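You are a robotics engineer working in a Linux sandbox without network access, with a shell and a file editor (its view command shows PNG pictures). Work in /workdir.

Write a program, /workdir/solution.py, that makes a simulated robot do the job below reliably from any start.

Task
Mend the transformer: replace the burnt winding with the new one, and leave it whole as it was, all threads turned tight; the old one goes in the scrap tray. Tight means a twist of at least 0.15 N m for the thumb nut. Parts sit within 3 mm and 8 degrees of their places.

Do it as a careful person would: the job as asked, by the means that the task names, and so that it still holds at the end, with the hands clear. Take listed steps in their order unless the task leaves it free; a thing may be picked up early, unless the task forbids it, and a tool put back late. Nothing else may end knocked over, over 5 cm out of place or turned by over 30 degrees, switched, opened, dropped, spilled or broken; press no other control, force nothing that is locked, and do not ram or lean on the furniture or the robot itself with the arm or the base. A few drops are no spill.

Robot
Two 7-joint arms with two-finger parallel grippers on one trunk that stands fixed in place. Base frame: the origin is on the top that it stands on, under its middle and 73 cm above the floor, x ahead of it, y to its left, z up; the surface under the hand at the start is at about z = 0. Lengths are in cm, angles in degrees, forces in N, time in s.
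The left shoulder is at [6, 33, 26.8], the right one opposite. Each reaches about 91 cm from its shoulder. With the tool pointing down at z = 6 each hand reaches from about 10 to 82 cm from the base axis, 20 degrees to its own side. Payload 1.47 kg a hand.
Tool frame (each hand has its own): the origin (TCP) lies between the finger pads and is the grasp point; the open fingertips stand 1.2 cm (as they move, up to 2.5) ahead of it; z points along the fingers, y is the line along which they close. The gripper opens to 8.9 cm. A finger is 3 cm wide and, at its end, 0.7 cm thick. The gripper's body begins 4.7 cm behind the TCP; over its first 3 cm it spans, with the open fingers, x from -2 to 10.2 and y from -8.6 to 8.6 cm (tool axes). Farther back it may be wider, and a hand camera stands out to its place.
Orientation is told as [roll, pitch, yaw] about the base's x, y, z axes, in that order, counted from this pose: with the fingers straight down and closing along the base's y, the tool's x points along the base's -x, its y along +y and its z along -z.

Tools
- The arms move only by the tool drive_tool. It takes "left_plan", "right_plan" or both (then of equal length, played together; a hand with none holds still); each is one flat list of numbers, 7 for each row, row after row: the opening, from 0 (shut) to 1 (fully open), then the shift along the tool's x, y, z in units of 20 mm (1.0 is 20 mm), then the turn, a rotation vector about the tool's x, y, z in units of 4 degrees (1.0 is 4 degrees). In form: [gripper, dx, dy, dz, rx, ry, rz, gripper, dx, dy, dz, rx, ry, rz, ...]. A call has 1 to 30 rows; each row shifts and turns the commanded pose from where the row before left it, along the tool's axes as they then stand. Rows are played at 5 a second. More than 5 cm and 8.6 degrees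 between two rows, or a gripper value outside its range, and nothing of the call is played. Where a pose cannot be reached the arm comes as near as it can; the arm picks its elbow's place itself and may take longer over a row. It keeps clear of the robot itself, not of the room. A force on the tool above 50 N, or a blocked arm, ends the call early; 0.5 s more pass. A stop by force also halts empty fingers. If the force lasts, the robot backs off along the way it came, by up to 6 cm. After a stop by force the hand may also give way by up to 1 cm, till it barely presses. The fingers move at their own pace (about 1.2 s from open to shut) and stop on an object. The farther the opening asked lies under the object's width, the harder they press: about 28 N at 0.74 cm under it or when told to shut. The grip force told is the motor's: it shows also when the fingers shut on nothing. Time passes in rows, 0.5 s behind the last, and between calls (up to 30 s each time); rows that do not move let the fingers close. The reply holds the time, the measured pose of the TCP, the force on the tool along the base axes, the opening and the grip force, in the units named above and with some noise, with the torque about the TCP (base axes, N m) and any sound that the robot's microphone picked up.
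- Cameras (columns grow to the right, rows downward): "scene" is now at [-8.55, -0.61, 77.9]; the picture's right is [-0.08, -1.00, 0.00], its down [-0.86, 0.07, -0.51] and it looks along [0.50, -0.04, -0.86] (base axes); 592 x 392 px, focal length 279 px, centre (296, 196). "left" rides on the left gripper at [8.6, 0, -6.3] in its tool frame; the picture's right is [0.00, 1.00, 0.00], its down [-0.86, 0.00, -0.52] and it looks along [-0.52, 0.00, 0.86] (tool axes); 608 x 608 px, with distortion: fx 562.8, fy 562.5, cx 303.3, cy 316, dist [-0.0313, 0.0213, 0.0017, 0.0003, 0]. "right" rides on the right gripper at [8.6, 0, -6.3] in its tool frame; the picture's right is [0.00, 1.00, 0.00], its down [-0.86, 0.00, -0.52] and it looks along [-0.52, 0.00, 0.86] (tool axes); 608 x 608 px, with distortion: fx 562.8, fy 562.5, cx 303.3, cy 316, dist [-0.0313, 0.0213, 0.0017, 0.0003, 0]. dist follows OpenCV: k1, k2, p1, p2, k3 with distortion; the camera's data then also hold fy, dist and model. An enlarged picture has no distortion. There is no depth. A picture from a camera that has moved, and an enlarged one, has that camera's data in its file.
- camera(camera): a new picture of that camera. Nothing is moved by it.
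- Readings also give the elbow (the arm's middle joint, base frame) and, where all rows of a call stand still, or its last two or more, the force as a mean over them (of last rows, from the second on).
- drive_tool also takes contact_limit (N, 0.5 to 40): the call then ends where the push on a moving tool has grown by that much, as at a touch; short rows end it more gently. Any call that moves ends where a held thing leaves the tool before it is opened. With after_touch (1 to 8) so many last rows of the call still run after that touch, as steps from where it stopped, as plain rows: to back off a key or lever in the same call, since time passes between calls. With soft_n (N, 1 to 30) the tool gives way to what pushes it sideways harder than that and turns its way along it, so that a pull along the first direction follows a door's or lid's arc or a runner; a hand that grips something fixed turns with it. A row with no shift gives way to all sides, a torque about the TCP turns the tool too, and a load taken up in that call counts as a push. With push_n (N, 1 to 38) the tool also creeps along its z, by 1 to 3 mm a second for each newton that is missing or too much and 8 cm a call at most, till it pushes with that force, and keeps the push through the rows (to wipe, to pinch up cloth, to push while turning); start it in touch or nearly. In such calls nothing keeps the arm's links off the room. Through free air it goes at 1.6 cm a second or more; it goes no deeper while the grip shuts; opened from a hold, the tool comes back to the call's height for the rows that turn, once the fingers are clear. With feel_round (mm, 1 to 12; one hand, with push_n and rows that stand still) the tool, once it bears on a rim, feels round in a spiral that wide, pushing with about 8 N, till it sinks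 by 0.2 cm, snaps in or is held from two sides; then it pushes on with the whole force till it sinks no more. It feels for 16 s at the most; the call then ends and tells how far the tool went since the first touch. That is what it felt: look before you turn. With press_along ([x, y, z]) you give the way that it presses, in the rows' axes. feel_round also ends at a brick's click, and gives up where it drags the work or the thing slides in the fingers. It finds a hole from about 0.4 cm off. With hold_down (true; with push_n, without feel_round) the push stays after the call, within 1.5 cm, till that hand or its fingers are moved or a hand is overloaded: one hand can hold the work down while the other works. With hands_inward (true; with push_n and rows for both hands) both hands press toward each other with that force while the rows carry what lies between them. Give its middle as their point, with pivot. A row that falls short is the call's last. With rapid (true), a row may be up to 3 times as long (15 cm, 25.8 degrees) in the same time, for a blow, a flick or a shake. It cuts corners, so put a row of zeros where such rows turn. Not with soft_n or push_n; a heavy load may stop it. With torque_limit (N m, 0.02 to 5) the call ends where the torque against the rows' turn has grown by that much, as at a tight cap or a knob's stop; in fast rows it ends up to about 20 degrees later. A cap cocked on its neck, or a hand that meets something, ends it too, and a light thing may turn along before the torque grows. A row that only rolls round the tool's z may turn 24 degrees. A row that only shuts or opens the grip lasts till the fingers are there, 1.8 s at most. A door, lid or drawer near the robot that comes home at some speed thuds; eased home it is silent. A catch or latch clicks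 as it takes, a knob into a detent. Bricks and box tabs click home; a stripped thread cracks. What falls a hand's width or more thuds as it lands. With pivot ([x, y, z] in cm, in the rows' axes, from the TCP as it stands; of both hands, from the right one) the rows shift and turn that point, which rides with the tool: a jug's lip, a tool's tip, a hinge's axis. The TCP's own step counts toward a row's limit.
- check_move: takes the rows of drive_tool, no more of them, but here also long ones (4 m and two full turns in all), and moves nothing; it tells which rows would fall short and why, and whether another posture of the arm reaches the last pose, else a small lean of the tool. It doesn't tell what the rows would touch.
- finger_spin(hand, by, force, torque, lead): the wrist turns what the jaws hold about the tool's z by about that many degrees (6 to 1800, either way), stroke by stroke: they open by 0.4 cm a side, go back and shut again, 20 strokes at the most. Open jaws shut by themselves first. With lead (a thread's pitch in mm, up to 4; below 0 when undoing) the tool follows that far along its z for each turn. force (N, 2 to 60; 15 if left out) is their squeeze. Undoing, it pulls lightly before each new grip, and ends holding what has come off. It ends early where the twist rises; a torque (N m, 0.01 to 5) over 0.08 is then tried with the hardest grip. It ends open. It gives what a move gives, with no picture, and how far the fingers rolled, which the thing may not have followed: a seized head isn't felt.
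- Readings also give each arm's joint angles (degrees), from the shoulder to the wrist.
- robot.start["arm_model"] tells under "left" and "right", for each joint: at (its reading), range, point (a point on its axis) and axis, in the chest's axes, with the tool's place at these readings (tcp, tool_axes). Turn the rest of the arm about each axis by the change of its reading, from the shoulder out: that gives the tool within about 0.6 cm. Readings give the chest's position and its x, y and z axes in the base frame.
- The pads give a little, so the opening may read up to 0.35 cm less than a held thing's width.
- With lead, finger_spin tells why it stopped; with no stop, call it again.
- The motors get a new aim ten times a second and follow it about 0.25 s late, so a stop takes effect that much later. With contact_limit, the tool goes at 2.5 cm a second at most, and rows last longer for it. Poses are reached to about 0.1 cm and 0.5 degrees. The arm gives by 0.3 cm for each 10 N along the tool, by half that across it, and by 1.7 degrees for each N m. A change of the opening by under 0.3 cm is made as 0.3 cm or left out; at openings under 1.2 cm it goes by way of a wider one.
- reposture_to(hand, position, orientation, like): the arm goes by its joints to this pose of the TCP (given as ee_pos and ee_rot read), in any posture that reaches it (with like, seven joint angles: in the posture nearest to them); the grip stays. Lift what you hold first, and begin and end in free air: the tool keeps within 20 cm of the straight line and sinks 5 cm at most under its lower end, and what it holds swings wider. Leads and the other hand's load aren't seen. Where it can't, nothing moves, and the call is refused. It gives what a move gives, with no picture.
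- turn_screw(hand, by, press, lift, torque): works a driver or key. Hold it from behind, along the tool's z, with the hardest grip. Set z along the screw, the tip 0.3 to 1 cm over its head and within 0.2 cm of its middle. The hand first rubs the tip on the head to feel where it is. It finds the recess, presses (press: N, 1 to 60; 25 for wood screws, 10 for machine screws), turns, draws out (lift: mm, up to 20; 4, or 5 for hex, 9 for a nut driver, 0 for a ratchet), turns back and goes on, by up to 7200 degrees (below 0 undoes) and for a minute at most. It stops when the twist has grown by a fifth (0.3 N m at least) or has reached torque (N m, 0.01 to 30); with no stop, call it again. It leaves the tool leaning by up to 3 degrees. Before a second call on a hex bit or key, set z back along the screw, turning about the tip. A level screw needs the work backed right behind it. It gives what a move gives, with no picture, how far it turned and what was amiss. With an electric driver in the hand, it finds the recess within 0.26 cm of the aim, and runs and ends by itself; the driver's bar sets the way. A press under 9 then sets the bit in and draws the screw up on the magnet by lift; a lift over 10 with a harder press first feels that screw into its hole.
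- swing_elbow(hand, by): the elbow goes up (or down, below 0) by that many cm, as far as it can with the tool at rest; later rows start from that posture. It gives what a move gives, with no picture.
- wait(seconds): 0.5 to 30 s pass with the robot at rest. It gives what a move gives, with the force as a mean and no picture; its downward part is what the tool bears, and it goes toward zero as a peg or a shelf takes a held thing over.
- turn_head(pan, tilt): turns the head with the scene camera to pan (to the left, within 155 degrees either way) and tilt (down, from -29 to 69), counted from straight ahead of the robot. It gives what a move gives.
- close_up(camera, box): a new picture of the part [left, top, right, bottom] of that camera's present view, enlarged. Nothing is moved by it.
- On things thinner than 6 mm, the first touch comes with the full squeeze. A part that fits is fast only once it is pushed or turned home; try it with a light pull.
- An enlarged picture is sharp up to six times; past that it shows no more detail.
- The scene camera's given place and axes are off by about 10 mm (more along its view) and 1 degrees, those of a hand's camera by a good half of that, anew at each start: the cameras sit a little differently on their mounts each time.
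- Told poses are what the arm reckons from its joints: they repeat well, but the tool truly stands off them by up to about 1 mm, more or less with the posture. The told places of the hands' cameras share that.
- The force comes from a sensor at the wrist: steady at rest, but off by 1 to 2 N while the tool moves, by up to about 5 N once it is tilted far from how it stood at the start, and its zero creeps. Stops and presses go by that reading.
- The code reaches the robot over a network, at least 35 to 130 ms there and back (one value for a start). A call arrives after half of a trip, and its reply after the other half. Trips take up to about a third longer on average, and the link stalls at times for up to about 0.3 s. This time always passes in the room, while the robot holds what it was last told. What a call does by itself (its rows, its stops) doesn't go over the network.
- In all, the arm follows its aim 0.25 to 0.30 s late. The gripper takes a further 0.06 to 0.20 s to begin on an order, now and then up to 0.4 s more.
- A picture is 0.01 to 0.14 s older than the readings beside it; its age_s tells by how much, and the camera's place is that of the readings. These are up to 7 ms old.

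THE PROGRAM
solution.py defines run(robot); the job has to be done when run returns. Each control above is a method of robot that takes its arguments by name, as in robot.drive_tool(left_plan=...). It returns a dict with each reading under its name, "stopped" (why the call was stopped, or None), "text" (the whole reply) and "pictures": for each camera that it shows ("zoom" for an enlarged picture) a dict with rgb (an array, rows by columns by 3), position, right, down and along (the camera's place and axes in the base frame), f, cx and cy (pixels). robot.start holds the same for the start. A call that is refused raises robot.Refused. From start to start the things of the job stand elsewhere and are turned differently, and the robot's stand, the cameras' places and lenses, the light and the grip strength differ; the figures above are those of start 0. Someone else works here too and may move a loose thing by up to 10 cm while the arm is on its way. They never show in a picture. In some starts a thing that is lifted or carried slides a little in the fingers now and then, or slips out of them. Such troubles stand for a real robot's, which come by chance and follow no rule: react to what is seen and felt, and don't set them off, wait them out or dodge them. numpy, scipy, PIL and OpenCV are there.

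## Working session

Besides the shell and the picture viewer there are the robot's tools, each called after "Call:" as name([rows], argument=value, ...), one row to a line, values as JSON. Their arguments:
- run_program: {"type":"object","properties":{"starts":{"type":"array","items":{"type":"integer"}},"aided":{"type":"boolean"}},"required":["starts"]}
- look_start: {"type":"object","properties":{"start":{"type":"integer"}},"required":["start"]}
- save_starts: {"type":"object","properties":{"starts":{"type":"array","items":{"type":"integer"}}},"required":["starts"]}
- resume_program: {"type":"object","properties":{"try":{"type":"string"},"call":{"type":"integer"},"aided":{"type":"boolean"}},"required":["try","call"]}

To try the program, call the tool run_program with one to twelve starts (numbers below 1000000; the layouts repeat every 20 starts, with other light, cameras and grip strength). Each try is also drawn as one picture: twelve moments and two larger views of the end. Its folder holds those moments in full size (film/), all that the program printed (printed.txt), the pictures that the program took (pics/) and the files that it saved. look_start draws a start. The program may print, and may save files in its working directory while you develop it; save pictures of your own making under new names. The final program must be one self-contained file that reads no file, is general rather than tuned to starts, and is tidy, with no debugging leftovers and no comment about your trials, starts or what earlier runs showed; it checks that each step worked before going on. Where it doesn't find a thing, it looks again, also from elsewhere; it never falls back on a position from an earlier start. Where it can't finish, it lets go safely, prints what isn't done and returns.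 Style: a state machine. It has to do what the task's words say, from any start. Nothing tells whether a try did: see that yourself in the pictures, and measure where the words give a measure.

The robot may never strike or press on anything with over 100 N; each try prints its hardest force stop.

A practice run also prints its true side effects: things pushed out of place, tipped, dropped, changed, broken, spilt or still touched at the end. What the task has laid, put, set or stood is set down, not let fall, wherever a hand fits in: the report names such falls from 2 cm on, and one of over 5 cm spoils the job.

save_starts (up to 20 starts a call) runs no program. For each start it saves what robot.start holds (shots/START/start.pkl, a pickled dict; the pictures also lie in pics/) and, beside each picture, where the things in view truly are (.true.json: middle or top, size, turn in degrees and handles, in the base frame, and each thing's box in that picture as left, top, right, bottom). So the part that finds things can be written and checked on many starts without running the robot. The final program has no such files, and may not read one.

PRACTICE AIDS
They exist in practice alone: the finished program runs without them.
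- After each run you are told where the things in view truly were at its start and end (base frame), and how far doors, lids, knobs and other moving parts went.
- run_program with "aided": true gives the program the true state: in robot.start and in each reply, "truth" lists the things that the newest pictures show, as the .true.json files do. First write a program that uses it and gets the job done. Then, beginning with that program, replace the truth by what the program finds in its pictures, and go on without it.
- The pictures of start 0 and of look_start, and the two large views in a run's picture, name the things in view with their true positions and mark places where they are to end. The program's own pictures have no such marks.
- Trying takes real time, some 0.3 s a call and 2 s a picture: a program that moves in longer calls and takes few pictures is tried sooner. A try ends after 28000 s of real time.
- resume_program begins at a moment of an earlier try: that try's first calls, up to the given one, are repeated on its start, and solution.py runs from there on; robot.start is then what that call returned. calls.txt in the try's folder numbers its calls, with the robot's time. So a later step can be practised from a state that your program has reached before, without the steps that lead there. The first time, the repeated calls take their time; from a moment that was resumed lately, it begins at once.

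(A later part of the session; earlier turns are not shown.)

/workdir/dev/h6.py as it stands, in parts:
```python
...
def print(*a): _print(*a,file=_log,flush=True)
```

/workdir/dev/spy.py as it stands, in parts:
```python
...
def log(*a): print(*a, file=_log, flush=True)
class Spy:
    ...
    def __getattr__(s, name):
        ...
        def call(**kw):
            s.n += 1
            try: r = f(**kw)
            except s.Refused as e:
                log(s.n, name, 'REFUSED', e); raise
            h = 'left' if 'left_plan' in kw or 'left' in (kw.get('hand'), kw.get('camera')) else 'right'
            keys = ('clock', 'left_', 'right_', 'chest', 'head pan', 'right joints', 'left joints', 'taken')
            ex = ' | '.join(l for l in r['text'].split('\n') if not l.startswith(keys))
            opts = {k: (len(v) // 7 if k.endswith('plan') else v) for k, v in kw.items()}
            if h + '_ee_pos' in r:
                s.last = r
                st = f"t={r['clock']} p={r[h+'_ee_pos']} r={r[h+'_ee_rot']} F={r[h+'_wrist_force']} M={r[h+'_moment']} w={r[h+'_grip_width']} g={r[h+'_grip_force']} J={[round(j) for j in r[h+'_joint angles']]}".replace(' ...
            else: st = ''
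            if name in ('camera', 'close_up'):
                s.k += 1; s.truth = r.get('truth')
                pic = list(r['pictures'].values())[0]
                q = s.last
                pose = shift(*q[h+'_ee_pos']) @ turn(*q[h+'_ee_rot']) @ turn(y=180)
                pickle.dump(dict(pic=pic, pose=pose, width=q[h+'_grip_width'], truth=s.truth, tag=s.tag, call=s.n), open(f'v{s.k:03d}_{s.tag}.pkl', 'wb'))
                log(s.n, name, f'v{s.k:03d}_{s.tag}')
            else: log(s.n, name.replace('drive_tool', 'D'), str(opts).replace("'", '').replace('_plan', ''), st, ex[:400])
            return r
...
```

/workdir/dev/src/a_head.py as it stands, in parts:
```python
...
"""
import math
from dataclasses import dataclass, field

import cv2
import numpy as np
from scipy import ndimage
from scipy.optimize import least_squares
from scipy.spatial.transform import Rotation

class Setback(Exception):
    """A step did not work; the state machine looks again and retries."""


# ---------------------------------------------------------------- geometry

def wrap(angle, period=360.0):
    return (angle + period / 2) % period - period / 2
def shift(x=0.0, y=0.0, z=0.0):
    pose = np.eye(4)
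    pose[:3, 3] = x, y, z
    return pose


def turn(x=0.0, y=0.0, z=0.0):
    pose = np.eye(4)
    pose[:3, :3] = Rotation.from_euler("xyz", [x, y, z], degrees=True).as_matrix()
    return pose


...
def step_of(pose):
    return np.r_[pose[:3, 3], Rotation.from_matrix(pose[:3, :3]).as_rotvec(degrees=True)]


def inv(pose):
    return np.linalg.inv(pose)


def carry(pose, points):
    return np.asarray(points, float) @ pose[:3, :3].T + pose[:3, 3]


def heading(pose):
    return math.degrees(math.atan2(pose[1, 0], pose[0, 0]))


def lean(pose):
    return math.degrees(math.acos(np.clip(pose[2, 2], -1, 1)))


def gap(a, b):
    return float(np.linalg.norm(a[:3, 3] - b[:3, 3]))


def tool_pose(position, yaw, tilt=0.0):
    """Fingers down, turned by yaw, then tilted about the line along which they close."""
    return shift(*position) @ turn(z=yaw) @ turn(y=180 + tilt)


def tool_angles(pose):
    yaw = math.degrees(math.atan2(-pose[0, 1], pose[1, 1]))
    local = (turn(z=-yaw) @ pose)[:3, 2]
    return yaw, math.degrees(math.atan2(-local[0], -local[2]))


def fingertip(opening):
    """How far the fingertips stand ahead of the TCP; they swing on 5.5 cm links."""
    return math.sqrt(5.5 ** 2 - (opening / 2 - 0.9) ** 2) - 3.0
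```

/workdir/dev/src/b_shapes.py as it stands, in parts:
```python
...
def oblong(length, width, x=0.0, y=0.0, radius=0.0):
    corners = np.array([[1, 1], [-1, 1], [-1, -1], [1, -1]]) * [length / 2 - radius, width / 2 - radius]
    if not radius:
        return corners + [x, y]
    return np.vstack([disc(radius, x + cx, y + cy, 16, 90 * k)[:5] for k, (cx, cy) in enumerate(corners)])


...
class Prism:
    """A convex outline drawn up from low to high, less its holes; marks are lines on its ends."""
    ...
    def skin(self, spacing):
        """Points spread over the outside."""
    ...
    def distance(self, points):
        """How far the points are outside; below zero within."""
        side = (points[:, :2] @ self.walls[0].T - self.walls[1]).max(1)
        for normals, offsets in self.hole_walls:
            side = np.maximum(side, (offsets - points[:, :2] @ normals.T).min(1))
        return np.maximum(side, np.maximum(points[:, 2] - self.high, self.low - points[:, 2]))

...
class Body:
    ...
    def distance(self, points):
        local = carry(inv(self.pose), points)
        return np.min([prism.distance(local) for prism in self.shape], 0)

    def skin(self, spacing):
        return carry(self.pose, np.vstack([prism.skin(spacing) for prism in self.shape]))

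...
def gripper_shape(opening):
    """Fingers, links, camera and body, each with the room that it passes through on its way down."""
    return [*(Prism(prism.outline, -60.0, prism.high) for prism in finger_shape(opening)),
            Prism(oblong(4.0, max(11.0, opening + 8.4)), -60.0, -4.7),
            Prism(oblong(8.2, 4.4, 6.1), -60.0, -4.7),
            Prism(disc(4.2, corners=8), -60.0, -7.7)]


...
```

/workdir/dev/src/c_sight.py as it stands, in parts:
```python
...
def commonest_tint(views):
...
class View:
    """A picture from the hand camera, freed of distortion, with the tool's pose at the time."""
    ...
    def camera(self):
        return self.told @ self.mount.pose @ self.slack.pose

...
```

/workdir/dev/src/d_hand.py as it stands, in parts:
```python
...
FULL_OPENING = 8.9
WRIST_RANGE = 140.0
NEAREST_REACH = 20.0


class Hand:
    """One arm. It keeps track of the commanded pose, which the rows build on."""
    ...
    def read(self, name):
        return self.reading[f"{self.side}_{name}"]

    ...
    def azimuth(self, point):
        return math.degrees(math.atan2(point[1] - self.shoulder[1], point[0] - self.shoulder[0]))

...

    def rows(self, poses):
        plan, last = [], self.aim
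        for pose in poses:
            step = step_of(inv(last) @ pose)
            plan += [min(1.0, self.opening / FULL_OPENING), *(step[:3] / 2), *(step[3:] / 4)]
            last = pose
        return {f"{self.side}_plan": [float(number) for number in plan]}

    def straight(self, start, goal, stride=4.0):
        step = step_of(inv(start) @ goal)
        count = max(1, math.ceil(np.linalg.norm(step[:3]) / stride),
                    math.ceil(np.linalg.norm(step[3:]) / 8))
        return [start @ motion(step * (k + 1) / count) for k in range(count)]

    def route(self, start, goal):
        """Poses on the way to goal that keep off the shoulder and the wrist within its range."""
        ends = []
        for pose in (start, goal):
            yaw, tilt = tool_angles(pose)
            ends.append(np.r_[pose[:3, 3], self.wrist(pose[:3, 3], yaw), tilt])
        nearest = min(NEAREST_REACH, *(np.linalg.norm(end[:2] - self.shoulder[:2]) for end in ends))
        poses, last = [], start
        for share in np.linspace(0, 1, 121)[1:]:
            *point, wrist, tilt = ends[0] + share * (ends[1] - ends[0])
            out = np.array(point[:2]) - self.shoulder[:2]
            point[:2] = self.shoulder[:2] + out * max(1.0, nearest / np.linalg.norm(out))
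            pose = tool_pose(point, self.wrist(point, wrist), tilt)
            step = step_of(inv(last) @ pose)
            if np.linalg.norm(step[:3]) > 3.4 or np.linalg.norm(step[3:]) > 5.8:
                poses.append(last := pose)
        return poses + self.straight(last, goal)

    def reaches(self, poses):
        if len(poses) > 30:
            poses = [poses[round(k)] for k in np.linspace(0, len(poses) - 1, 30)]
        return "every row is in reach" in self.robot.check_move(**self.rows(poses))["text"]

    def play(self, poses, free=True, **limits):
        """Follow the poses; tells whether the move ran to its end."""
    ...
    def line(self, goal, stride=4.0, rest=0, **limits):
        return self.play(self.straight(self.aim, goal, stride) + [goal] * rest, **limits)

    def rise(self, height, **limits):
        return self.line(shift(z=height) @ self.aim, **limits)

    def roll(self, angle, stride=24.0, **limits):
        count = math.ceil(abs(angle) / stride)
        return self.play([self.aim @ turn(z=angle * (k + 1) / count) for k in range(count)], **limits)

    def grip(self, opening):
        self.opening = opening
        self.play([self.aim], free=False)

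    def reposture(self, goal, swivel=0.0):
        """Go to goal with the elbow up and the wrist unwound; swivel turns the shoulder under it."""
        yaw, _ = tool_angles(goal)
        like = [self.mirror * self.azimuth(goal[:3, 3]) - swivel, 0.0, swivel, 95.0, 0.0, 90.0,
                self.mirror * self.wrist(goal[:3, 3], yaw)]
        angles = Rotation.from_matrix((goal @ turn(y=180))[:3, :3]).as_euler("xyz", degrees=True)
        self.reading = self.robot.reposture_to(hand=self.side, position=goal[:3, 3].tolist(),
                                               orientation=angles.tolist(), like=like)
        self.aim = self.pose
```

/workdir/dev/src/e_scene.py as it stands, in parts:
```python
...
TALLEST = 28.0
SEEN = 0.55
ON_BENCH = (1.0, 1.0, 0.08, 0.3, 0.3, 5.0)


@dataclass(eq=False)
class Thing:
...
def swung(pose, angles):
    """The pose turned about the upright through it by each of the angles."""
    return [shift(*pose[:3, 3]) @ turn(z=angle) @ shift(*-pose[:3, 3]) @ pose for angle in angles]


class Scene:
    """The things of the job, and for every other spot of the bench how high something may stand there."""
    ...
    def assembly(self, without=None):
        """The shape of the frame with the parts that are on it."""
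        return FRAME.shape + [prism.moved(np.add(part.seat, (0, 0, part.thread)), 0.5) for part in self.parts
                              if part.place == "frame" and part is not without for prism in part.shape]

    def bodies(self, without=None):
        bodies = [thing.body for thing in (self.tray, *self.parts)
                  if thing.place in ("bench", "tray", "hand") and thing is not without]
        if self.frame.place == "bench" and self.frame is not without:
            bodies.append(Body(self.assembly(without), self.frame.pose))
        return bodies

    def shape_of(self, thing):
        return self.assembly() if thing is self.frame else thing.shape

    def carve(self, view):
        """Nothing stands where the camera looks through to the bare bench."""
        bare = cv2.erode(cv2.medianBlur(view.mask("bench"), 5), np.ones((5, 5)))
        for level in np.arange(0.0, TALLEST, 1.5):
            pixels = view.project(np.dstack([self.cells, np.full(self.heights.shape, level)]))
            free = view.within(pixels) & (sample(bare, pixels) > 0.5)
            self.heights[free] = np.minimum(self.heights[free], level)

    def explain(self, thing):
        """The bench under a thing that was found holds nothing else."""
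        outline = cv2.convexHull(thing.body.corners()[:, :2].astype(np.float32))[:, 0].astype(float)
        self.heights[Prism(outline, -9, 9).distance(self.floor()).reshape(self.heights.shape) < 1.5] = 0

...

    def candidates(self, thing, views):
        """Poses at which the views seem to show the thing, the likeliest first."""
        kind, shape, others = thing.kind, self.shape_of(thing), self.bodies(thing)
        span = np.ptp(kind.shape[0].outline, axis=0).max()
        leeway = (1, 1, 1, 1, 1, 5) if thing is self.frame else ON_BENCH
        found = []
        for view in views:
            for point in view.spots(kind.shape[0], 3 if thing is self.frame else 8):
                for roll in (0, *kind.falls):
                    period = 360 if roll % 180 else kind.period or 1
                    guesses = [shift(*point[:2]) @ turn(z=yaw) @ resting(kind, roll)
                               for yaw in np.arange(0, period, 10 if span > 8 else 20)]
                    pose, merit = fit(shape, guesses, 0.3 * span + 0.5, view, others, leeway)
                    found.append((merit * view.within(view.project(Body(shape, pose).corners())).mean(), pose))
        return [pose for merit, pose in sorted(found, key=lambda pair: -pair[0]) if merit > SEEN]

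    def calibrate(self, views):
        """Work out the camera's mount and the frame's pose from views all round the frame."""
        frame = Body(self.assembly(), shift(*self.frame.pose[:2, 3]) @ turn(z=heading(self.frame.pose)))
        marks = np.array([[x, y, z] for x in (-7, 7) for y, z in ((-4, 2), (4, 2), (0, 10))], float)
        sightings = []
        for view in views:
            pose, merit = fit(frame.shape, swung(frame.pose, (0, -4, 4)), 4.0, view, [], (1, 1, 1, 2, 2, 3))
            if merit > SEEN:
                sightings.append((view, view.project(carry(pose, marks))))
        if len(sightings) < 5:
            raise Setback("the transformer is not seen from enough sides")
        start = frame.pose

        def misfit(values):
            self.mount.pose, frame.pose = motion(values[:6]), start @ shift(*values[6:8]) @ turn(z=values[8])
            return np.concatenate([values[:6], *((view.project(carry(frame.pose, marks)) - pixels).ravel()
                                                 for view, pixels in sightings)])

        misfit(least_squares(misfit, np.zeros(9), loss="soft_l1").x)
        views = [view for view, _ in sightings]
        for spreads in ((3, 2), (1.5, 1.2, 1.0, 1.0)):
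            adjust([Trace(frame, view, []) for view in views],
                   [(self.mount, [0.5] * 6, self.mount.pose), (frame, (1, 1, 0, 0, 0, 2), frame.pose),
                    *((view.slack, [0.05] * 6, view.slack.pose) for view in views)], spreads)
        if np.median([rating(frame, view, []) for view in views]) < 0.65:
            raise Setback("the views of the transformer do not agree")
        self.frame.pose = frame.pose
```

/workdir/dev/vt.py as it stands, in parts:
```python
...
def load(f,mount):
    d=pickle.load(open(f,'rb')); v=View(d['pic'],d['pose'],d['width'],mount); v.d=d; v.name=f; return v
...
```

View /tmp/z.png

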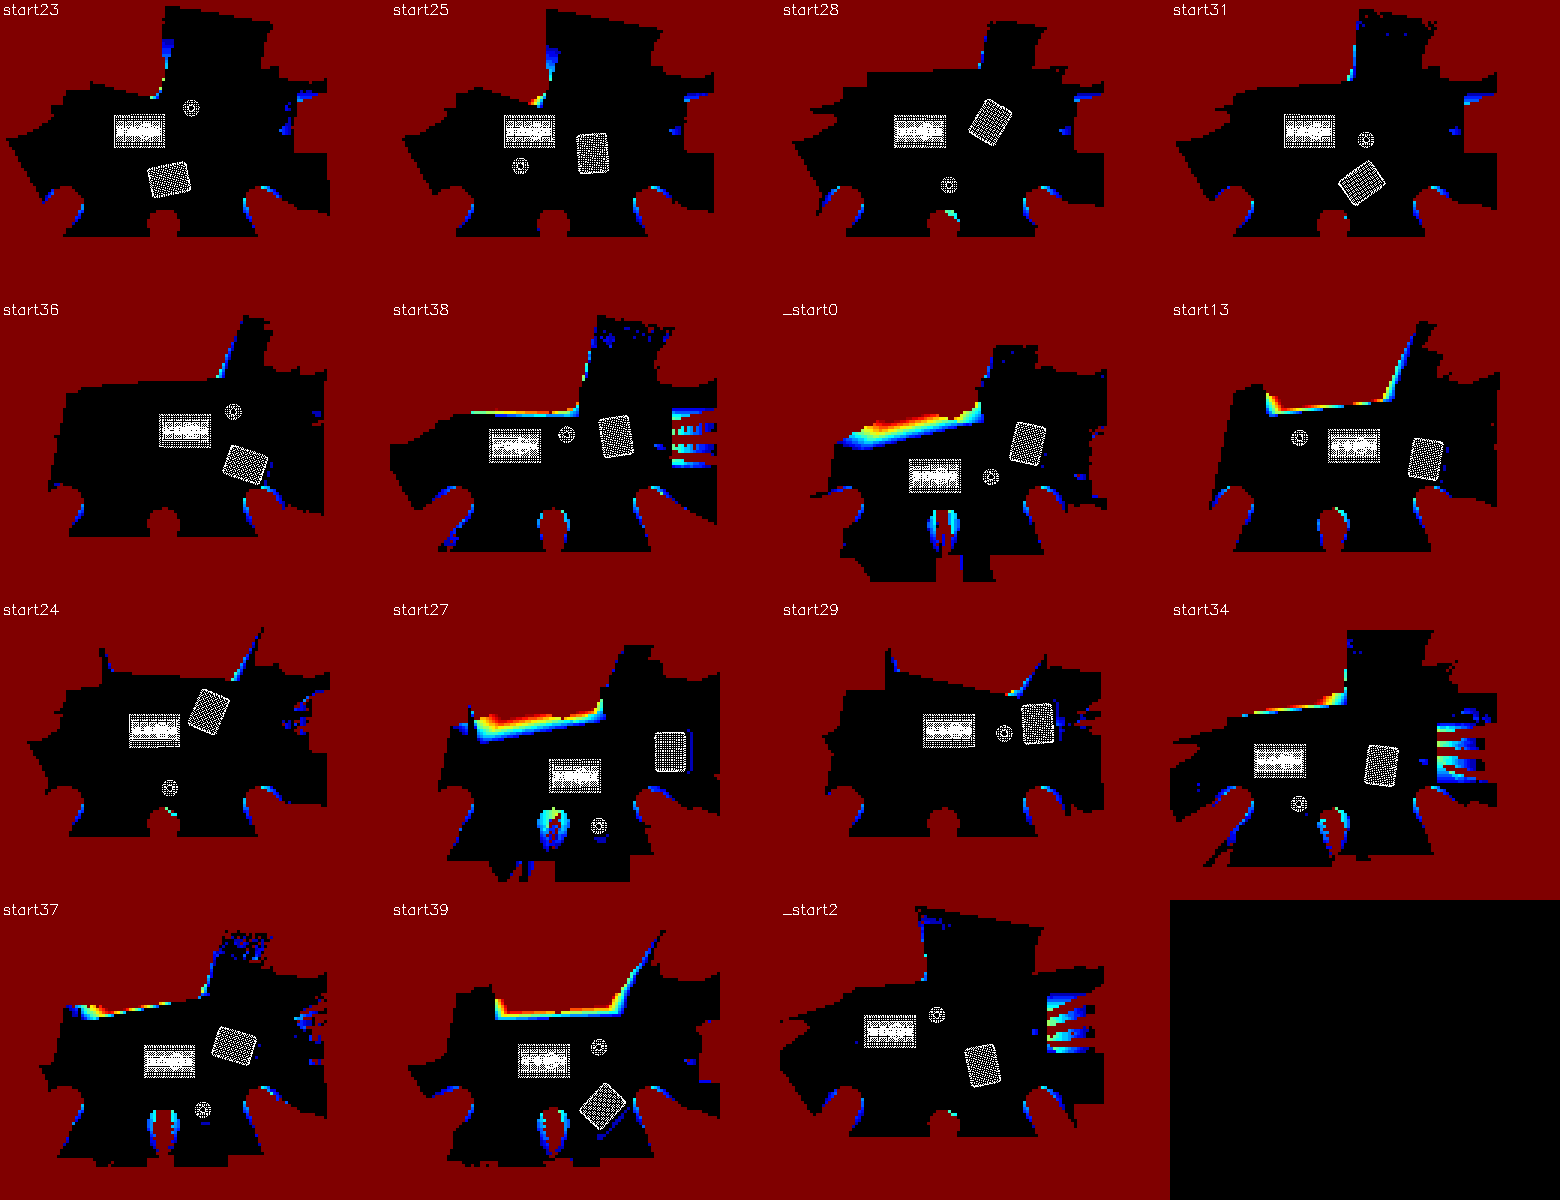

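```bash
cd /workdir
python3 - <<'E'
s=open('/workdir/dev/src/a_head.py').read()
s=s.replace("import math\nfrom dataclasses import dataclass, field\n","import math\nfrom collections import Counter\nfrom dataclasses import dataclass, field\nfrom enum import Enum, auto\n")
s=s.replace('''def tool_pose(''','''def level(pose):
    return shift(*pose[:2, 3]) @ turn(z=heading(pose))


def raised(pose, height):
    return shift(z=height) @ pose


def tool_pose(''')
open('/workdir/dev/src/a_head.py','w').write(s)

s=open('/workdir/dev/src/e_scene.py').read()
s=s.replace("Body(self.assembly(), shift(*self.frame.pose[:2, 3]) @ turn(z=heading(self.frame.pose)))","Body(self.assembly(), level(self.frame.pose))")
s=s.replace('''    def candidates(self, thing, views):''','''    def confirm(self, thing, view, reach=0.8):
        """Look for the thing close to where it should be, and put its pose right."""
        start = level(thing.pose) if thing in (self.frame, self.tray) else thing.pose
        guesses = swung(start, (0, -5, 5) if thing.kind.period else (0,))
        pose, merit = fit(self.shape_of(thing), guesses, reach, view, self.bodies(thing), ON_BENCH)
        if merit > SEEN:
            thing.pose = pose
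        return merit > SEEN

    def candidates(self, thing, views):''')
open('/workdir/dev/src/e_scene.py','w').write(s)

s=open('/workdir/dev/src/d_hand.py').read()
s=s.replace("NEAREST_REACH = 20.0\n","NEAREST_REACH = 20.0\nHIGH = 36.0\n")
s=s.replace("return self.line(shift(z=height) @ self.aim, **limits)","return self.line(raised(self.aim, height), **limits)")
s=s.replace('''    def rows(self, poses):''','''    def wrist_at(self, pose):
        return self.wrist(pose[:3, 3], tool_angles(pose)[0])

    def radius(self, point):
        return float(np.linalg.norm(point[:2] - self.shoulder[:2]))

    def rows(self, poses):''')
s=s.replace('''        ends = []
        for pose in (start, goal):
            yaw, tilt = tool_angles(pose)
            ends.append(np.r_[pose[:3, 3], self.wrist(pose[:3, 3], yaw), tilt])
        nearest = min(NEAREST_REACH, *(np.linalg.norm(end[:2] - self.shoulder[:2]) for end in ends))
''','''        ends = [np.r_[pose[:3, 3], self.wrist_at(pose), tool_angles(pose)[1]] for pose in (start, goal)]
        nearest = min(NEAREST_REACH, *map(self.radius, ends))
''')
s=s.replace('''    def reposture(self, goal, swivel=0.0):''','''    def draw_in(self):
        """Up and in, so that the arm has room to change its posture."""
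        self.rise(max(0.0, HIGH + 1 - self.aim[2, 3]))
        inward = (self.shoulder - self.aim[:3, 3]) * max(0.0, 1 - 30 / self.radius(self.aim[:3, 3]))
        self.line(shift(*inward[:2]) @ self.aim)

    def reposture(self, goal, swivel=0.0):''')
s=s.replace('''        yaw, _ = tool_angles(goal)
        like = [self.mirror * self.azimuth(goal[:3, 3]) - swivel, 0.0, swivel, 95.0, 0.0, 90.0,
                self.mirror * self.wrist(goal[:3, 3], yaw)]
''','''        like = [self.mirror * self.azimuth(goal[:3, 3]) - swivel, 0.0, swivel, 95.0, 0.0, 90.0,
                self.mirror * self.wrist_at(goal)]
''')
s=s.replace('''                                               orientation=angles.tolist(), like=like)
        self.aim = self.pose
''','''                                               orientation=angles.tolist(), like=like)
        self.aim = self.pose
        if gap(self.aim, goal) > 2:
            raise Setback(f"the {self.side} arm was held up")
''')
open('/workdir/dev/src/d_hand.py','w').write(s)
E
cat > dev/src/f_moves.py <<'E'
# ---------------------------------------------------------------- moving among the things

FINGER_PLAY = 1.3
AMPLE_ROOM = 2.0
LEAST_ROOM = 0.3
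LOOSE_TOP = 3.6
IN_FINGERS = (0.5, 0.03, 0.2, 0.5, 5.0, 0.5)


def clearance(shape, pose, obstacles):
    near = obstacles[np.abs(obstacles[:, :2] - pose[:2, 3]).max(1) < 20]
    return float(Body(shape, pose).distance(near).min()) if len(near) else math.inf


def grasp_pose(part, yaw, tilt=0.0):
    """The tool's pose for taking an upright part by its sides."""
    tips = part.pose[:3, 3] + (0, 0, part.kind.hold + 1.5 * abs(math.sin(math.radians(tilt))))
    return tool_pose(tips, yaw, tilt) @ shift(z=-fingertip(part.kind.width))


def turns_of(kind):
    """The turns about its upright that leave a thing the same."""
    return np.arange(0.0, 360.0, kind.period or 15.0)


class Worker:
    """The working hand with its camera: it looks, finds its way and knows what it holds."""

    def __init__(self, robot, scene):
        self.robot, self.scene, self.hand = robot, scene, Hand(robot, "right")
        self.held, self.in_hand = None, None
        self.calibrated = False

    def look(self):
        picture = self.robot.camera(camera="right")["pictures"]["right"]
        view = View(picture, self.hand.pose, self.hand.width, self.scene.mount)
        if self.calibrated:
            self.scene.carve(view)
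        if self.held:
            self.held.pose = view.tool @ self.in_hand
        return view

    def outline(self):
        """The gripper, with a box round what it holds."""
        if not self.held:
            return gripper_shape(self.hand.opening)
        corners = Body(self.held.shape, self.in_hand).corners()
        low, high = corners.min(0), corners.max(0)
        return [*gripper_shape(self.hand.width), Prism(oblong(*(high - low)[:2], *(high + low)[:2] / 2), -60, high[2])]

    def path(self, goal):
        """Up, across and down to goal, no higher than need be."""
        hand, shape, obstacles = self.hand, self.outline(), self.scene.obstacles(self.held)
        height = max(hand.aim[2, 3], goal[2, 3])
        while True:
            start, end = (raised(pose, height - pose[2, 3]) for pose in (hand.aim, goal))
            across = hand.route(start, end)
            if height >= HIGH or all(clearance(shape, pose, obstacles) > 1.2 for pose in across):
                return [*hand.straight(hand.aim, start), start, *across, end, *hand.straight(end, goal), goal]
            height = min(HIGH, height + 2)

    def move(self, poses, **limits):
        arrived = self.hand.play(poses, **limits)
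        self.check_hold()
        if not arrived:
            raise Setback("the hand met something")

    def travel(self, goal):
        self.move(self.path(goal))

    def nudge(self, goal):
        self.move([*self.hand.straight(self.hand.aim, goal), goal])

    def creep(self, goal, limit=6):
        self.move(self.hand.straight(self.hand.aim, goal, 0.5), contact_limit=limit)

    def touch_down(self, goal, limit):
        """Lower the held part to goal, and on until it bears; tells how high above goal that was."""
        self.hand.line(raised(goal, -0.6), stride=0.25, contact_limit=limit, free=False)
        self.check_hold()
        return self.hand.pose[2, 3] - goal[2, 3]

    def room_at(self, pose, opening, obstacles):
        """The room beside the gripper at that pose; what lies under the fingertips is no hindrance."""
        floor = carry(pose, (0, 0, fingertip(opening - FINGER_PLAY)))[2]
        return clearance(gripper_shape(opening), pose, obstacles[obstacles[:, 2] > floor])

    def best_of(self, options, part, hover):
        """Of the (cost, pose) options, the cheapest that has room and that the arm reaches from above."""
        hand, obstacles, ranked = self.hand, self.scene.obstacles(part), []
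        for cost, pose in options:
            if abs(hand.wrist_at(pose)) > WRIST_RANGE:
                continue
            room = self.room_at(pose, part.kind.width + FINGER_PLAY, obstacles)
            cramped = max(0.0, NEAREST_REACH - hand.radius(carry(pose, (0, 0, -22))))
            swing = abs(hand.wrist_at(pose) - hand.wrist_at(hand.aim)) + abs(hand.wrist_at(pose))
            if room > LEAST_ROOM:
                ranked.append((cost + 20 * max(0.0, AMPLE_ROOM - room) + 10 * cramped + swing / 60, pose))
        for _, pose in sorted(ranked, key=lambda pair: pair[0])[:50]:
            if hand.reaches([*self.path(raised(pose, hover)), pose]):
                return pose
        raise NoWay(f"no way to the place for the {part.name}")

    def hover_for(self, part, foot):
        """How far the part's foot has to rise from that height to clear all around it."""
        return (STUD_TOP + 0.4 if foot > 3 else LOOSE_TOP) + 1.0 - foot

    def look_from_above(self, point, bearing):
        """A view of the point with the camera high up on that side of it, if the arm gets there."""
        pose = tool_pose((*point[:2], HIGH - 2), bearing + 180, 8) @ shift(x=3.0)
        if abs(self.hand.wrist_at(pose)) <= WRIST_RANGE and self.hand.reaches(self.path(pose)):
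            self.travel(pose)
            return self.look()
        return None

    def look_round(self, point):
        """Views of the point from all sides, the side that takes the least turning first."""
        now = self.hand.wrist_at(self.hand.aim)
        for wrist in sorted((-125, -45, 45, 125), key=lambda angle: abs(angle - now)):
            view = self.look_from_above(point, self.hand.wrist(point, wrist) - 180)
            if view:
                yield view

    def sight(self, thing, view):
        """Put the thing's pose right from the view; one that is not where it was is lost."""
        scene = self.scene
        carrier = scene.frame if thing.place == "frame" else thing
        if not scene.confirm(carrier, view):
            carrier.place = "lost"
            raise Setback(f"the {carrier.name} is not where it was")
        if thing is not carrier:
            pose, merit = fit(thing.shape, [scene.seat(thing)], 0, view, scene.bodies(thing), ON_SEAT)
            thing.pose = pose if merit > SEEN else scene.seat(thing)

    def approach(self, part, options):
        """Bring the open fingers round the part by the best of the options; gives the pose taken."""
        self.hand.opening = part.kind.width + FINGER_PLAY
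        hover = self.hover_for(part, Body(part.shape, part.pose).corners()[:, 2].min())
        grasp = self.best_of(options, part, hover)
        self.travel(raised(grasp, hover))
        for _ in range(3):
            before = part.pose
            self.sight(part, self.look())
            swing = heading(part.pose) - heading(before) if part.kind.period else 0.0
            grasp = shift(*(part.pose - before)[:3, 3]) @ turned(grasp, swing, before[:3, 3])
            self.nudge(raised(grasp, hover))
            if gap(part.pose, before) < 0.5:
                break
        self.creep(grasp)
        return grasp

    def grips(self, part):
        return abs(self.hand.width - part.kind.width) < 0.45

    def shut_on(self, part):
        self.hand.grip(0.0)
        if not self.grips(part):
            raise Setback(f"the fingers did not get the {part.name}")

    def take(self, part, in_hand):
        self.held, self.in_hand, part.place = part, in_hand, "hand"

    def check_hold(self):
        if self.held and self.hand.width < 0.6:
            part, self.held = self.held, None
            part.place, part.pose = "lost", self.hand.pose
            raise Setback(f"the {part.name} slipped out")

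    def check_grip(self, view):
        """See how the held part sits in the fingers."""
        part, others = self.held, self.scene.bodies(self.held)
        pose, merit = fit(part.shape, [part.pose], 0.5, view, others, IN_FINGERS, view.tool)
        if merit < 0.7:
            slid = [view.tool @ shift(z=depth + 1.5) @ turn(y=pitch) @ shift(z=-1.5) @ self.in_hand
                    for depth in (-0.6, 0, 0.6, 1.2) for pitch in range(-40, 41, 8)]
            pose, merit = max((pose, merit), fit(part.shape, slid, 2.0, view, others, IN_FINGERS, view.tool),
                              key=lambda pair: pair[1])
        if merit > SEEN:
            part.pose, self.in_hand = pose, inv(view.tool) @ pose
        return merit > SEEN

    def release(self, place):
        part, self.held = self.held, None
        part.place, part.pose = place, self.hand.pose @ self.in_hand
        self.hand.grip(part.kind.width + FINGER_PLAY)

    def withdraw(self):
        """Straight up until the fingers and their load are clear of what is under them."""
        lowest = Body(self.outline(), self.hand.aim).corners()[:, 2].min()
        over_frame = self.scene.frame.pose is not None and gap(level(self.hand.aim), self.scene.frame.pose) < 10
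        top = STUD_TOP + 0.4 if over_frame else LOOSE_TOP
        self.hand.rise(max(0.5, top + 1.0 - lowest), stride=1.5, rest=1)
        self.check_hold()


E
cat > dev/src/g_job.py <<'E'
# ---------------------------------------------------------------- the job

PITCH = 0.1
THREAD = 0.6
TIGHT = 0.3
SURVEY = [((26, -16, HIGH), -90, 12), ((24, 14, HIGH), -90, 12), ((32, 12, HIGH), 180, 8),
          ((34, -16, HIGH), 180, 8), ((22, -3, HIGH), -10, 5)]
TRIES_PER_STEP = 7


class State(Enum):
    STOW = auto()
    SURVEY = auto()
    CALIBRATE = auto()
    CHOOSE = auto()
    SEARCH = auto()
    UNSCREW = auto()
    PICK = auto()
    SET_DOWN = auto()
    INSERT = auto()
    SCREW_DOWN = auto()
    INSPECT = auto()
    RECOVER = auto()
    GIVE_UP = auto()
    FINISH = auto()
    DONE = auto()


class Job:
    """The state machine. Each state is the method of its name, which returns the next state."""

    def __init__(self, robot):
        self.robot, self.scene = robot, Scene()
        self.worker = Worker(robot, self.scene)
        self.hand = self.worker.hand
        self.thing = None
        self.views = []
        self.stowed = False
        self.trouble = None
        self.setbacks = Counter()

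    def run(self):
        state = State.STOW
        while state is not State.DONE:
            try:
                state = getattr(self, state.name.lower())()
            except (Setback, self.robot.Refused) as trouble:
                self.trouble = trouble
                self.setbacks[state, self.thing] += 1
                print(f"{state.name.lower()}: {trouble}")
                if state in (State.GIVE_UP, State.FINISH):
                    state = State.DONE
                else:
                    state = State.RECOVER if self.setbacks[state, self.thing] < TRIES_PER_STEP else State.GIVE_UP

    # getting ready

    def stow(self):
        """Put the left arm out of the way and give the right one a posture to work from."""
        idle = Hand(self.robot, "left")
        idle.draw_in()
        self.hand.draw_in()
        idle.reposture(tool_pose((15, 62, HIGH + 2), -110), swivel=75)
        idle.line(tool_pose((20, 78, HIGH + 2), -110))
        self.hand.reposture(tool_pose(*SURVEY[0]))
        self.stowed = True
        return State.CHOOSE

    def survey_views(self):
        for place in SURVEY:
            self.worker.travel(tool_pose(*place))
            yield self.worker.look()

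    def survey(self):
        scene = self.scene
        self.views = list(self.survey_views())
        scene.mount.bench = commonest_tint(self.views)
        found = scene.candidates(scene.frame, self.views)
        if not found:
            raise Setback("the transformer is not to be seen")
        scene.frame.pose = found[0]
        return State.CALIBRATE

    def calibrate(self):
        scene, worker, hand = self.scene, self.worker, self.hand
        views, middle = list(self.views), (*scene.frame.pose[:2, 3], TALLEST - 4)
        for wrist in (-130, -45, 45, 130)[::1 if hand.wrist_at(hand.aim) < 0 else -1]:
            pose = tool_pose(middle, hand.wrist(middle, wrist)) @ shift(x=-1)
            poses = [*hand.route(hand.aim, pose), pose]
            if hand.reaches(poses):
                worker.move(poses)
                views.append(worker.look())
        scene.calibrate(views)
        scene.frame.place, worker.calibrated = "bench", True
        for view in views:
            scene.carve(view)
        scene.explain(scene.frame)
        return State.CHOOSE

    # deciding

    def next_part(self):
        """The part whose turn it is: off from the top down to the burnt winding, then on again."""
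        scene = self.scene
        if scene.burnt.place == "frame":
            return [part for part in scene.parts if part.place == "frame"][-1]
        if scene.burnt.place != "tray":
            return scene.burnt
        return next((part for part in scene.parts[1:]
                     if part.place != "frame" or (part.kind is NUT and not part.tight)), None)

    def choose(self):
        scene, held = self.scene, self.worker.held
        if not self.worker.calibrated:
            return State.SURVEY if self.stowed else State.STOW
        lost = [thing for thing in (scene.frame, scene.tray, *scene.parts) if thing.place == "lost"]
        if lost:
            self.thing = lost[0]
            return State.SEARCH
        self.thing = part = held or self.next_part()
        if held:
            return State.INSERT if held is self.next_part() and held is not scene.burnt else State.SET_DOWN
        if not part:
            return State.INSPECT
        if part.kind is NUT and part.place == "frame":
            return State.UNSCREW if scene.burnt.place == "frame" else State.SCREW_DOWN
        return State.PICK

    # finding

    def search_views(self, thing):
        """Batches of views, the cheapest first."""
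        if thing.pose is None:
            yield self.views
        else:
            yield from ([view] for view in self.worker.look_round(thing.pose[:3, 3]))
        yield list(self.survey_views())

    def search(self):
        scene, worker, thing = self.scene, self.worker, self.thing
        for views in self.search_views(thing):
            last_seen = thing.pose
            for thing.pose in scene.candidates(thing, views)[:3]:
                if any(scene.confirm(thing, view, 1.5) for view in islice(worker.look_round(thing.pose[:3, 3]), 2)):
                    thing.place = "bench"
                    scene.explain(thing)
                    return State.CHOOSE
            thing.pose = last_seen
        raise Setback(f"the {thing.name} is not to be seen")

    # the nuts

    def wrist_span(self, nut):
        """The widest range of the wrist over which the hand can turn on the nut."""
        worker, hand, obstacles = self.worker, self.hand, self.scene.obstacles(nut)
        nut_there = Thing(nut.name, NUT, "frame", pose=self.scene.seat(nut))
        spans = [[]]
        for wrist in range(-135, 136, 15):
            pose = grasp_pose(nut_there, hand.wrist(nut_there.pose[:3, 3], wrist))
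            if worker.room_at(pose, NUT.width + FINGER_PLAY, obstacles) > 1.0:
                spans[-1].append(wrist)
            else:
                spans.append([])
        widest = max(spans, key=len)
        if len(widest) < 5:
            raise NoWay(f"no room to turn the {nut.name}")
        return widest[0], widest[-1]

    def onto_nut(self, nut, wrist):
        """The pose for the fingers round a nut on its stud, at that wrist angle."""
        nut.pose[2, 3] = self.scene.seat(nut)[2, 3]
        return grasp_pose(nut, self.hand.wrist(nut.pose[:3, 3], wrist))

    def stroke(self, nut, angle, **limits):
        """Turn the gripped nut, downward by positive angles; tells whether it went the whole way."""
        before = self.hand.wrist_at(self.hand.pose)
        whole = self.hand.roll(angle, free=False, **limits)
        nut.thread -= PITCH * (self.hand.wrist_at(self.hand.pose) - before) / 360
        return whole

    def take_new_hold(self, nut, wrist):
        hand = self.hand
        hand.grip(NUT.width + FINGER_PLAY)
        hand.roll(wrist - hand.wrist_at(hand.aim))
        self.worker.nudge(self.onto_nut(nut, wrist))

    def comes_off(self):
        """Pull lightly on the gripped nut."""
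        hand = self.hand
        hand.rise(0.3, rest=3, free=False)
        return hand.read("wrist_force")[2] > -2.5

    def spin(self, by, torque):
        hand = self.hand
        hand.reading = self.robot.finger_spin(hand="right", by=by, force=45, torque=torque,
                                              lead=math.copysign(10 * PITCH, by))
        hand.aim, hand.opening = hand.pose, hand.width
        return hand.reading["stopped"] or ""

    def unscrew(self):
        worker, hand, nut = self.worker, self.hand, self.thing
        nut.pose = self.scene.seat(nut)
        low, high = self.wrist_span(nut)
        worker.approach(nut, [(0, self.onto_nut(nut, high))])
        if nut.thread < PITCH:
            self.spin(-45, 0.8)
            nut.thread += PITCH * 45 / 360
        while nut.thread < 2 * THREAD:
            self.take_new_hold(nut, high)
            worker.shut_on(nut)
            in_hand = inv(self.onto_nut(nut, high)) @ nut.pose
            self.stroke(nut, low - high)
            if nut.thread > THREAD - 1.5 * PITCH and self.comes_off():
                worker.take(nut, in_hand)
                nut.thread = THREAD
                worker.withdraw()
                return State.CHOOSE
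        nut.thread = 0.0
        raise Setback(f"the {nut.name} does not come off")

    def start_thread(self, nut, span):
        """Turn the held nut onto its stud, pressing lightly, and try it with a pull."""
        hand, axis = self.hand, (self.hand.aim @ self.worker.in_hand)[:3, 3]
        sweep = span[1] - hand.wrist_at(hand.aim)
        start = raised(hand.pose, -0.12)
        hand.play([raised(turned(start, -angle, axis), -PITCH * angle / 360)
                   for angle in np.linspace(0, sweep, 2 + int(sweep / 8))], free=False)
        hand.aim = hand.aim
        hand.rise(0.12, free=False)
        if self.comes_off():
            raise Setback(f"the {nut.name} did not take the thread")
        nut.thread -= PITCH * sweep / 360

    def screw_down(self):
        worker, hand, nut = self.worker, self.hand, self.thing
        nut.pose = self.scene.seat(nut)
        low, high = self.wrist_span(nut)
        worker.approach(nut, [(0, self.onto_nut(nut, low))])
        while nut.thread > -2 * PITCH:
            worker.shut_on(nut)
            whole = self.stroke(nut, high - low, torque_limit=0.06)
            if not whole and nut.thread < 2 * PITCH:
                break
            if not whole:
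                nut.thread -= 0.1 * PITCH
            self.take_new_hold(nut, low)
        nut.thread = 0.0
        for _ in range(8):
            self.take_new_hold(nut, low)
            if "torque asked" in self.spin(60, TIGHT):
                nut.tight = True
                worker.withdraw()
                return State.CHOOSE
        raise Setback(f"the {nut.name} does not get tight")

    # taking and placing

    def pick(self):
        worker, hand, part = self.worker, self.hand, self.thing
        if part.place == "frame":
            part.pose = self.scene.seat(part)
        tilts = (0,) if part.place == "frame" else (0, -10, -20, 20)
        options = [(2.0 * abs(tilt), grasp_pose(part, heading(part.pose) + spin, tilt))
                   for spin in turns_of(part.kind) for tilt in tilts]
        grasp = worker.approach(part, options)
        worker.shut_on(part)
        seated = part.place == "frame"
        worker.take(part, inv(grasp) @ part.pose)
        if seated:
            worker.creep(raised(hand.aim, part.kind.rim + 0.5), limit=12)
        worker.withdraw()
        return State.CHOOSE

    def resting_places(self, part):
        """(cost, pose) for the part: in the tray if it is scrap, else on free bench near the frame."""
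        scene = self.scene
        if part is scene.burnt:
            return [(2 * math.hypot(x, y), scene.tray.pose @ shift(x, y, TRAY.shape[0].high))
                    for x in (-1.5, 0, 1.5) for y in (-3, 0, 3)]
        floor = scene.floor().reshape(*scene.heights.shape, 3)[::2, ::2].reshape(-1, 3)
        taken = cKDTree(scene.obstacles(part)[:, :2])
        reach = np.linalg.norm(floor[:, :2] - self.hand.shoulder[:2], axis=1)
        costs = np.linalg.norm(floor - scene.frame.pose[:3, 3], axis=1) + np.clip(abs(reach - 42) - 16, 0, None) * 3
        outline = Body(part.shape, np.eye(4)).skin(0.8)
        places = []
        for index in np.argsort(costs):
            for yaw in (0, 90) if part.kind.period else (0,):
                pose = shift(*floor[index]) @ turn(z=heading(scene.frame.pose) + yaw)
                if taken.query(carry(pose, outline)[:, :2])[0].min() > 4.5:
                    places.append((costs[index] + yaw / 30, pose))
            if len(places) >= 25:
                break
        return places

    def set_down(self):
        scene, worker, part = self.scene, self.worker, self.worker.held
        hover = worker.hover_for(part, 0.0)
        leans = (0, -10, -20) if part is scene.burnt else (0,)
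        options = [(cost + 3.0 * abs(tilt), place @ turn(z=spin) @ inv(worker.in_hand) @ shift(z=2) @ turn(y=tilt) @ shift(z=-2))
                   for cost, place in self.resting_places(part) for spin in turns_of(part.kind) for tilt in leans]
        goal = worker.best_of(options, part, hover)
        target = goal @ worker.in_hand
        worker.travel(raised(goal, hover))
        view = worker.look()
        worker.check_grip(view)
        if part is scene.burnt:
            before = scene.tray.pose
            worker.sight(scene.tray, view)
            target = shift(*(scene.tray.pose - before)[:2, 3]) @ target
        goal = target @ inv(worker.in_hand)
        worker.nudge(raised(goal, hover))
        worker.creep(raised(goal, 0.8))
        if worker.touch_down(goal, 3) > 0.7:
            raise Setback(f"the {part.name} does not reach the bench")
        worker.release("tray" if part is scene.burnt else "bench")
        part.pose = raised(level(part.pose), target[2, 3] if part is scene.burnt else 0.0)
        worker.withdraw()
        return State.CHOOSE

    def insert(self):
        scene, worker, hand, part = self.scene, self.worker, self.hand, self.worker.held
        seat = scene.seat(part)
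        hover = worker.hover_for(part, seat[2, 3])
        options = [(0.0, seat @ turn(z=spin) @ inv(worker.in_hand)) for spin in turns_of(part.kind)]
        if part.kind is NUT:
            span = self.wrist_span(part)
            options = [(hand.wrist_at(pose) - span[0], pose) for _, pose in options if hand.wrist_at(pose) > span[0] - 5]
        goal = worker.best_of(options, part, hover)
        spin = turn(z=heading(inv(seat) @ goal @ worker.in_hand))
        worker.travel(raised(goal, hover))
        for _ in range(6):
            view = worker.look()
            worker.sight(scene.frame, view)
            if not worker.check_grip(view):
                raise Setback(f"the {part.name} is not seen well in the fingers")
            before, goal = goal, scene.seat(part) @ spin @ inv(worker.in_hand)
            worker.nudge(raised(goal, hover))
            if gap(before, goal) < 0.3:
                if hover < part.kind.rim + 1.5:
                    break
                hover = part.kind.rim + 0.7
                worker.creep(raised(goal, hover))
        if worker.touch_down(goal, 5) > 0.25:
            hand.play([hand.aim] * 2, push_n=8, feel_round=4)
            worker.check_hold()
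            if hand.pose[2, 3] - goal[2, 3] > 0.25:
                raise Setback(f"the {part.name} does not go home")
        if part.kind is NUT:
            self.start_thread(part, span)
        worker.release("frame")
        worker.withdraw()
        return State.CHOOSE

    # ending

    def inspect(self):
        scene, worker = self.scene, self.worker
        for view in islice(worker.look_round(scene.frame.pose[:3, 3]), 2):
            worker.sight(scene.frame, view)
        return State.FINISH

    def recover(self):
        worker, hand = self.worker, self.hand
        if not worker.held and hand.opening == 0:
            hand.grip(min(FULL_OPENING, max(hand.width, 2.0) + FINGER_PLAY))
        worker.withdraw()
        if isinstance(self.trouble, NoWay):
            thing = self.scene.frame if self.thing.place in ("frame", "hand") else self.thing
            list(worker.look_round(thing.pose[:3, 3]))
        return State.CHOOSE

    def give_up(self):
        print("not done")
        return State.FINISH

    def finish(self):
        self.worker.travel(tool_pose(*SURVEY[0]))
        return State.DONE


def run(robot):
    Job(robot).run()
E
python3 - <<'E'
s=open('/workdir/dev/src/a_head.py').read()
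s=s.replace("from enum import Enum, auto\n","from enum import Enum, auto\nfrom itertools import islice\n")
s=s.replace("from scipy.spatial.transform","from scipy.spatial import cKDTree\nfrom scipy.spatial.transform")
s=s.replace('''retries."""
''','''retries."""


class NoWay(Setback):
    """The hand has no room or no reach for a step, as far as is known."""
''')
s=s.replace('''def tool_pose(''','''def turned(pose, angle, point):
    """The pose turned about the upright through the point."""
    return shift(*point) @ turn(z=angle) @ shift(*-point) @ pose


def tool_pose(''')
open('/workdir/dev/src/a_head.py','w').write(s)
s=open('/workdir/dev/src/e_scene.py').read()
s=s.replace('''    """The pose turned about the upright through it by each of the angles."""
    return [shift(*pose[:3, 3]) @ turn(z=angle) @ shift(*-pose[:3, 3]) @ pose for angle in angles]''','''    return [turned(pose, angle, pose[:3, 3]) for angle in angles]''')
s=s.replace("ON_BENCH = (1.0, 1.0, 0.08, 0.3, 0.3, 5.0)\n","ON_BENCH = (1.0, 1.0, 0.08, 0.3, 0.3, 5.0)\nON_SEAT = (0.1, 0.1, 0.03, 0.3, 0.3, 1.0)\n")
open('/workdir/dev/src/e_scene.py','w').write(s)
E
cat > dev/hooks.py <<'E'
# ---- dev only: logs states and fits beside the truth
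TRUE={'transformer':'transformer frame','scrap tray':'scrap tray','burnt winding':'burnt winding','new winding':'new winding','collar':'red insulating collar','upper core':'upper ferrite core','clamp bar':'clamp bar','first thumb nut':'thumb nut','second thumb nut':'thumb nut'}
def _f(a): return '['+','.join('%.2f'%v for v in a)+']'
def _cmp(name,kind,pose):
    c=Body(kind.shape,np.eye(4)).corners(); mid=carry(pose,(c.min(0)+c.max(0))/2)
    out=f"{name} mid={_f(mid)} yaw={heading(pose):.1f} lean={lean(pose):.1f}"
    T=[t for t in (_spy.truth or []) if t['name']==TRUE[name]]
    if T:
        t=min(T,key=lambda t:np.linalg.norm(mid-t['centre'])); out+=f" TRUE {t['centre']} yaw={t['yaw']} tilt={t['tilt']} err={_f(mid-t['centre'])}"
    return out
_fit=fit; _merits=[]
def fit(*a,**k):
    r=_fit(*a,**k); _merits.append(round(r[1],2)); return r
def _wrap(cls,name,after):
    f=getattr(cls,name)
    def g(self,*a,**k):
        _merits.clear(); t0=time.process_time(); r=f(self,*a,**k); after(self,r,time.process_time()-t0,*a); return r
    setattr(cls,name,g)
_wrap(Scene,'confirm',lambda s,r,t,thing,*a: log('   # confirm',r,_merits,_cmp(thing.name,thing.kind,thing.pose)))
_wrap(Scene,'candidates',lambda s,r,t,thing,*a: log('   # candidates',thing.name,'%.1fs'%t,sorted(_merits)[::-1][:6],[_cmp(thing.name,thing.kind,p) for p in r[:2]]))
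_wrap(Scene,'calibrate',lambda s,r,t,*a: log('   # mount',_f(step_of(s.mount.pose)),_merits,_cmp('transformer',FRAME,s.frame.pose)))
_wrap(Worker,'sight',lambda s,r,t,thing,*a: thing.place=='frame' and log('   # seated',_merits,_cmp(thing.name,thing.kind,thing.pose)))
_wrap(Worker,'check_grip',lambda s,r,t,*a: log('   # grip',r,_merits,'in_hand',_f(s.in_hand[:3,3]),'tilt',_f(np.degrees(np.arcsin(s.in_hand[:2,2]))),_cmp(s.held.name,s.held.kind,s.held.pose)))
_wrap(Worker,'touch_down',lambda s,r,t,*a: log('   # touch %s above %.2f'%(s.held.name,r)))
_wrap(Worker,'best_of',lambda s,r,t,o,part,*a: log('   # best %.1fs'%t,_f(r[:3,3]),_f(tool_angles(r)),'wrist %.0f room %.2f'%(s.hand.wrist_at(r),s.room_at(r,part.kind.width+FINGER_PLAY,s.scene.obstacles(part)))))
_wrap(Job,'wrist_span',lambda s,r,t,*a: log('   # span',r))
def _state(name):
    f=getattr(Job,name)
    def g(self):
        _spy.tag=name; log(f"== {name} {self.thing.name if self.thing else ''} call={_spy.n} real={time.time()-_t0:.0f}")
        if name not in ('choose',):
            try: pickle.dump(dict(things=[(t.name,t.place,t.pose,t.thread,t.tight) for t in (self.scene.frame,self.scene.tray,*self.scene.parts)],mount=(self.scene.mount.pose,self.scene.mount.bench),heights=self.scene.heights.astype(np.float16),in_hand=self.worker.in_hand,aim=self.hand.aim,opening=self.hand.opening),open(f's{_spy.n:04d}_{name}.pkl','wb'))
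            except Exception as e: log(e)
        try: return f(self)
        except Setback as e: log('!! setback',e); raise
    setattr(Job,name,g)
for _s in State:
    if _s not in (State.DONE,State.CHOOSE): _state(_s.name.lower())
_t0=time.time()
def run(robot):
    global _spy
    _spy=Spy(robot); job=Job(_spy); job.run(); log('end real %.0f'%(time.time()-_t0))
E
cat > dev/build.sh <<'E'
#!/bin/bash
cd /workdir
cat dev/src/*.py > solution.py
if [ "$1" = dev ]; then (echo; cat dev/spy.py dev/hooks.py $2) >> solution.py; fi
python3 -c "import ast;ast.parse(open('solution.py').read())" && python3 -c "import solution" && wc -l solution.py; rm -rf __pycache__
E
chmod +x dev/build.sh; dev/build.sh dev; python3 -c "import pyflakes" ; python3 - <<'E'
import json,glob
print({t['name'] for f in glob.glob('/workdir/shots/1/**/*.true.json',recursive=True) for t in (lambda d:d if isinstance(d,list) else d.get('things',d))(json.load(open(f)))})
E
```

```text
1482 solution.py
{'transformer frame', 'leaflet', 'scrap tray', 'clamp bar', 'scrap', 'upper ferrite core', 'new winding', 'burnt winding', 'red insulating collar', 'thumb nut', 'copper coil'}Traceback (most recent call last):
  File "<string>", line 1, in <module>
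    import pyflakes
ModuleNotFoundError: No module named 'pyflakes'
```

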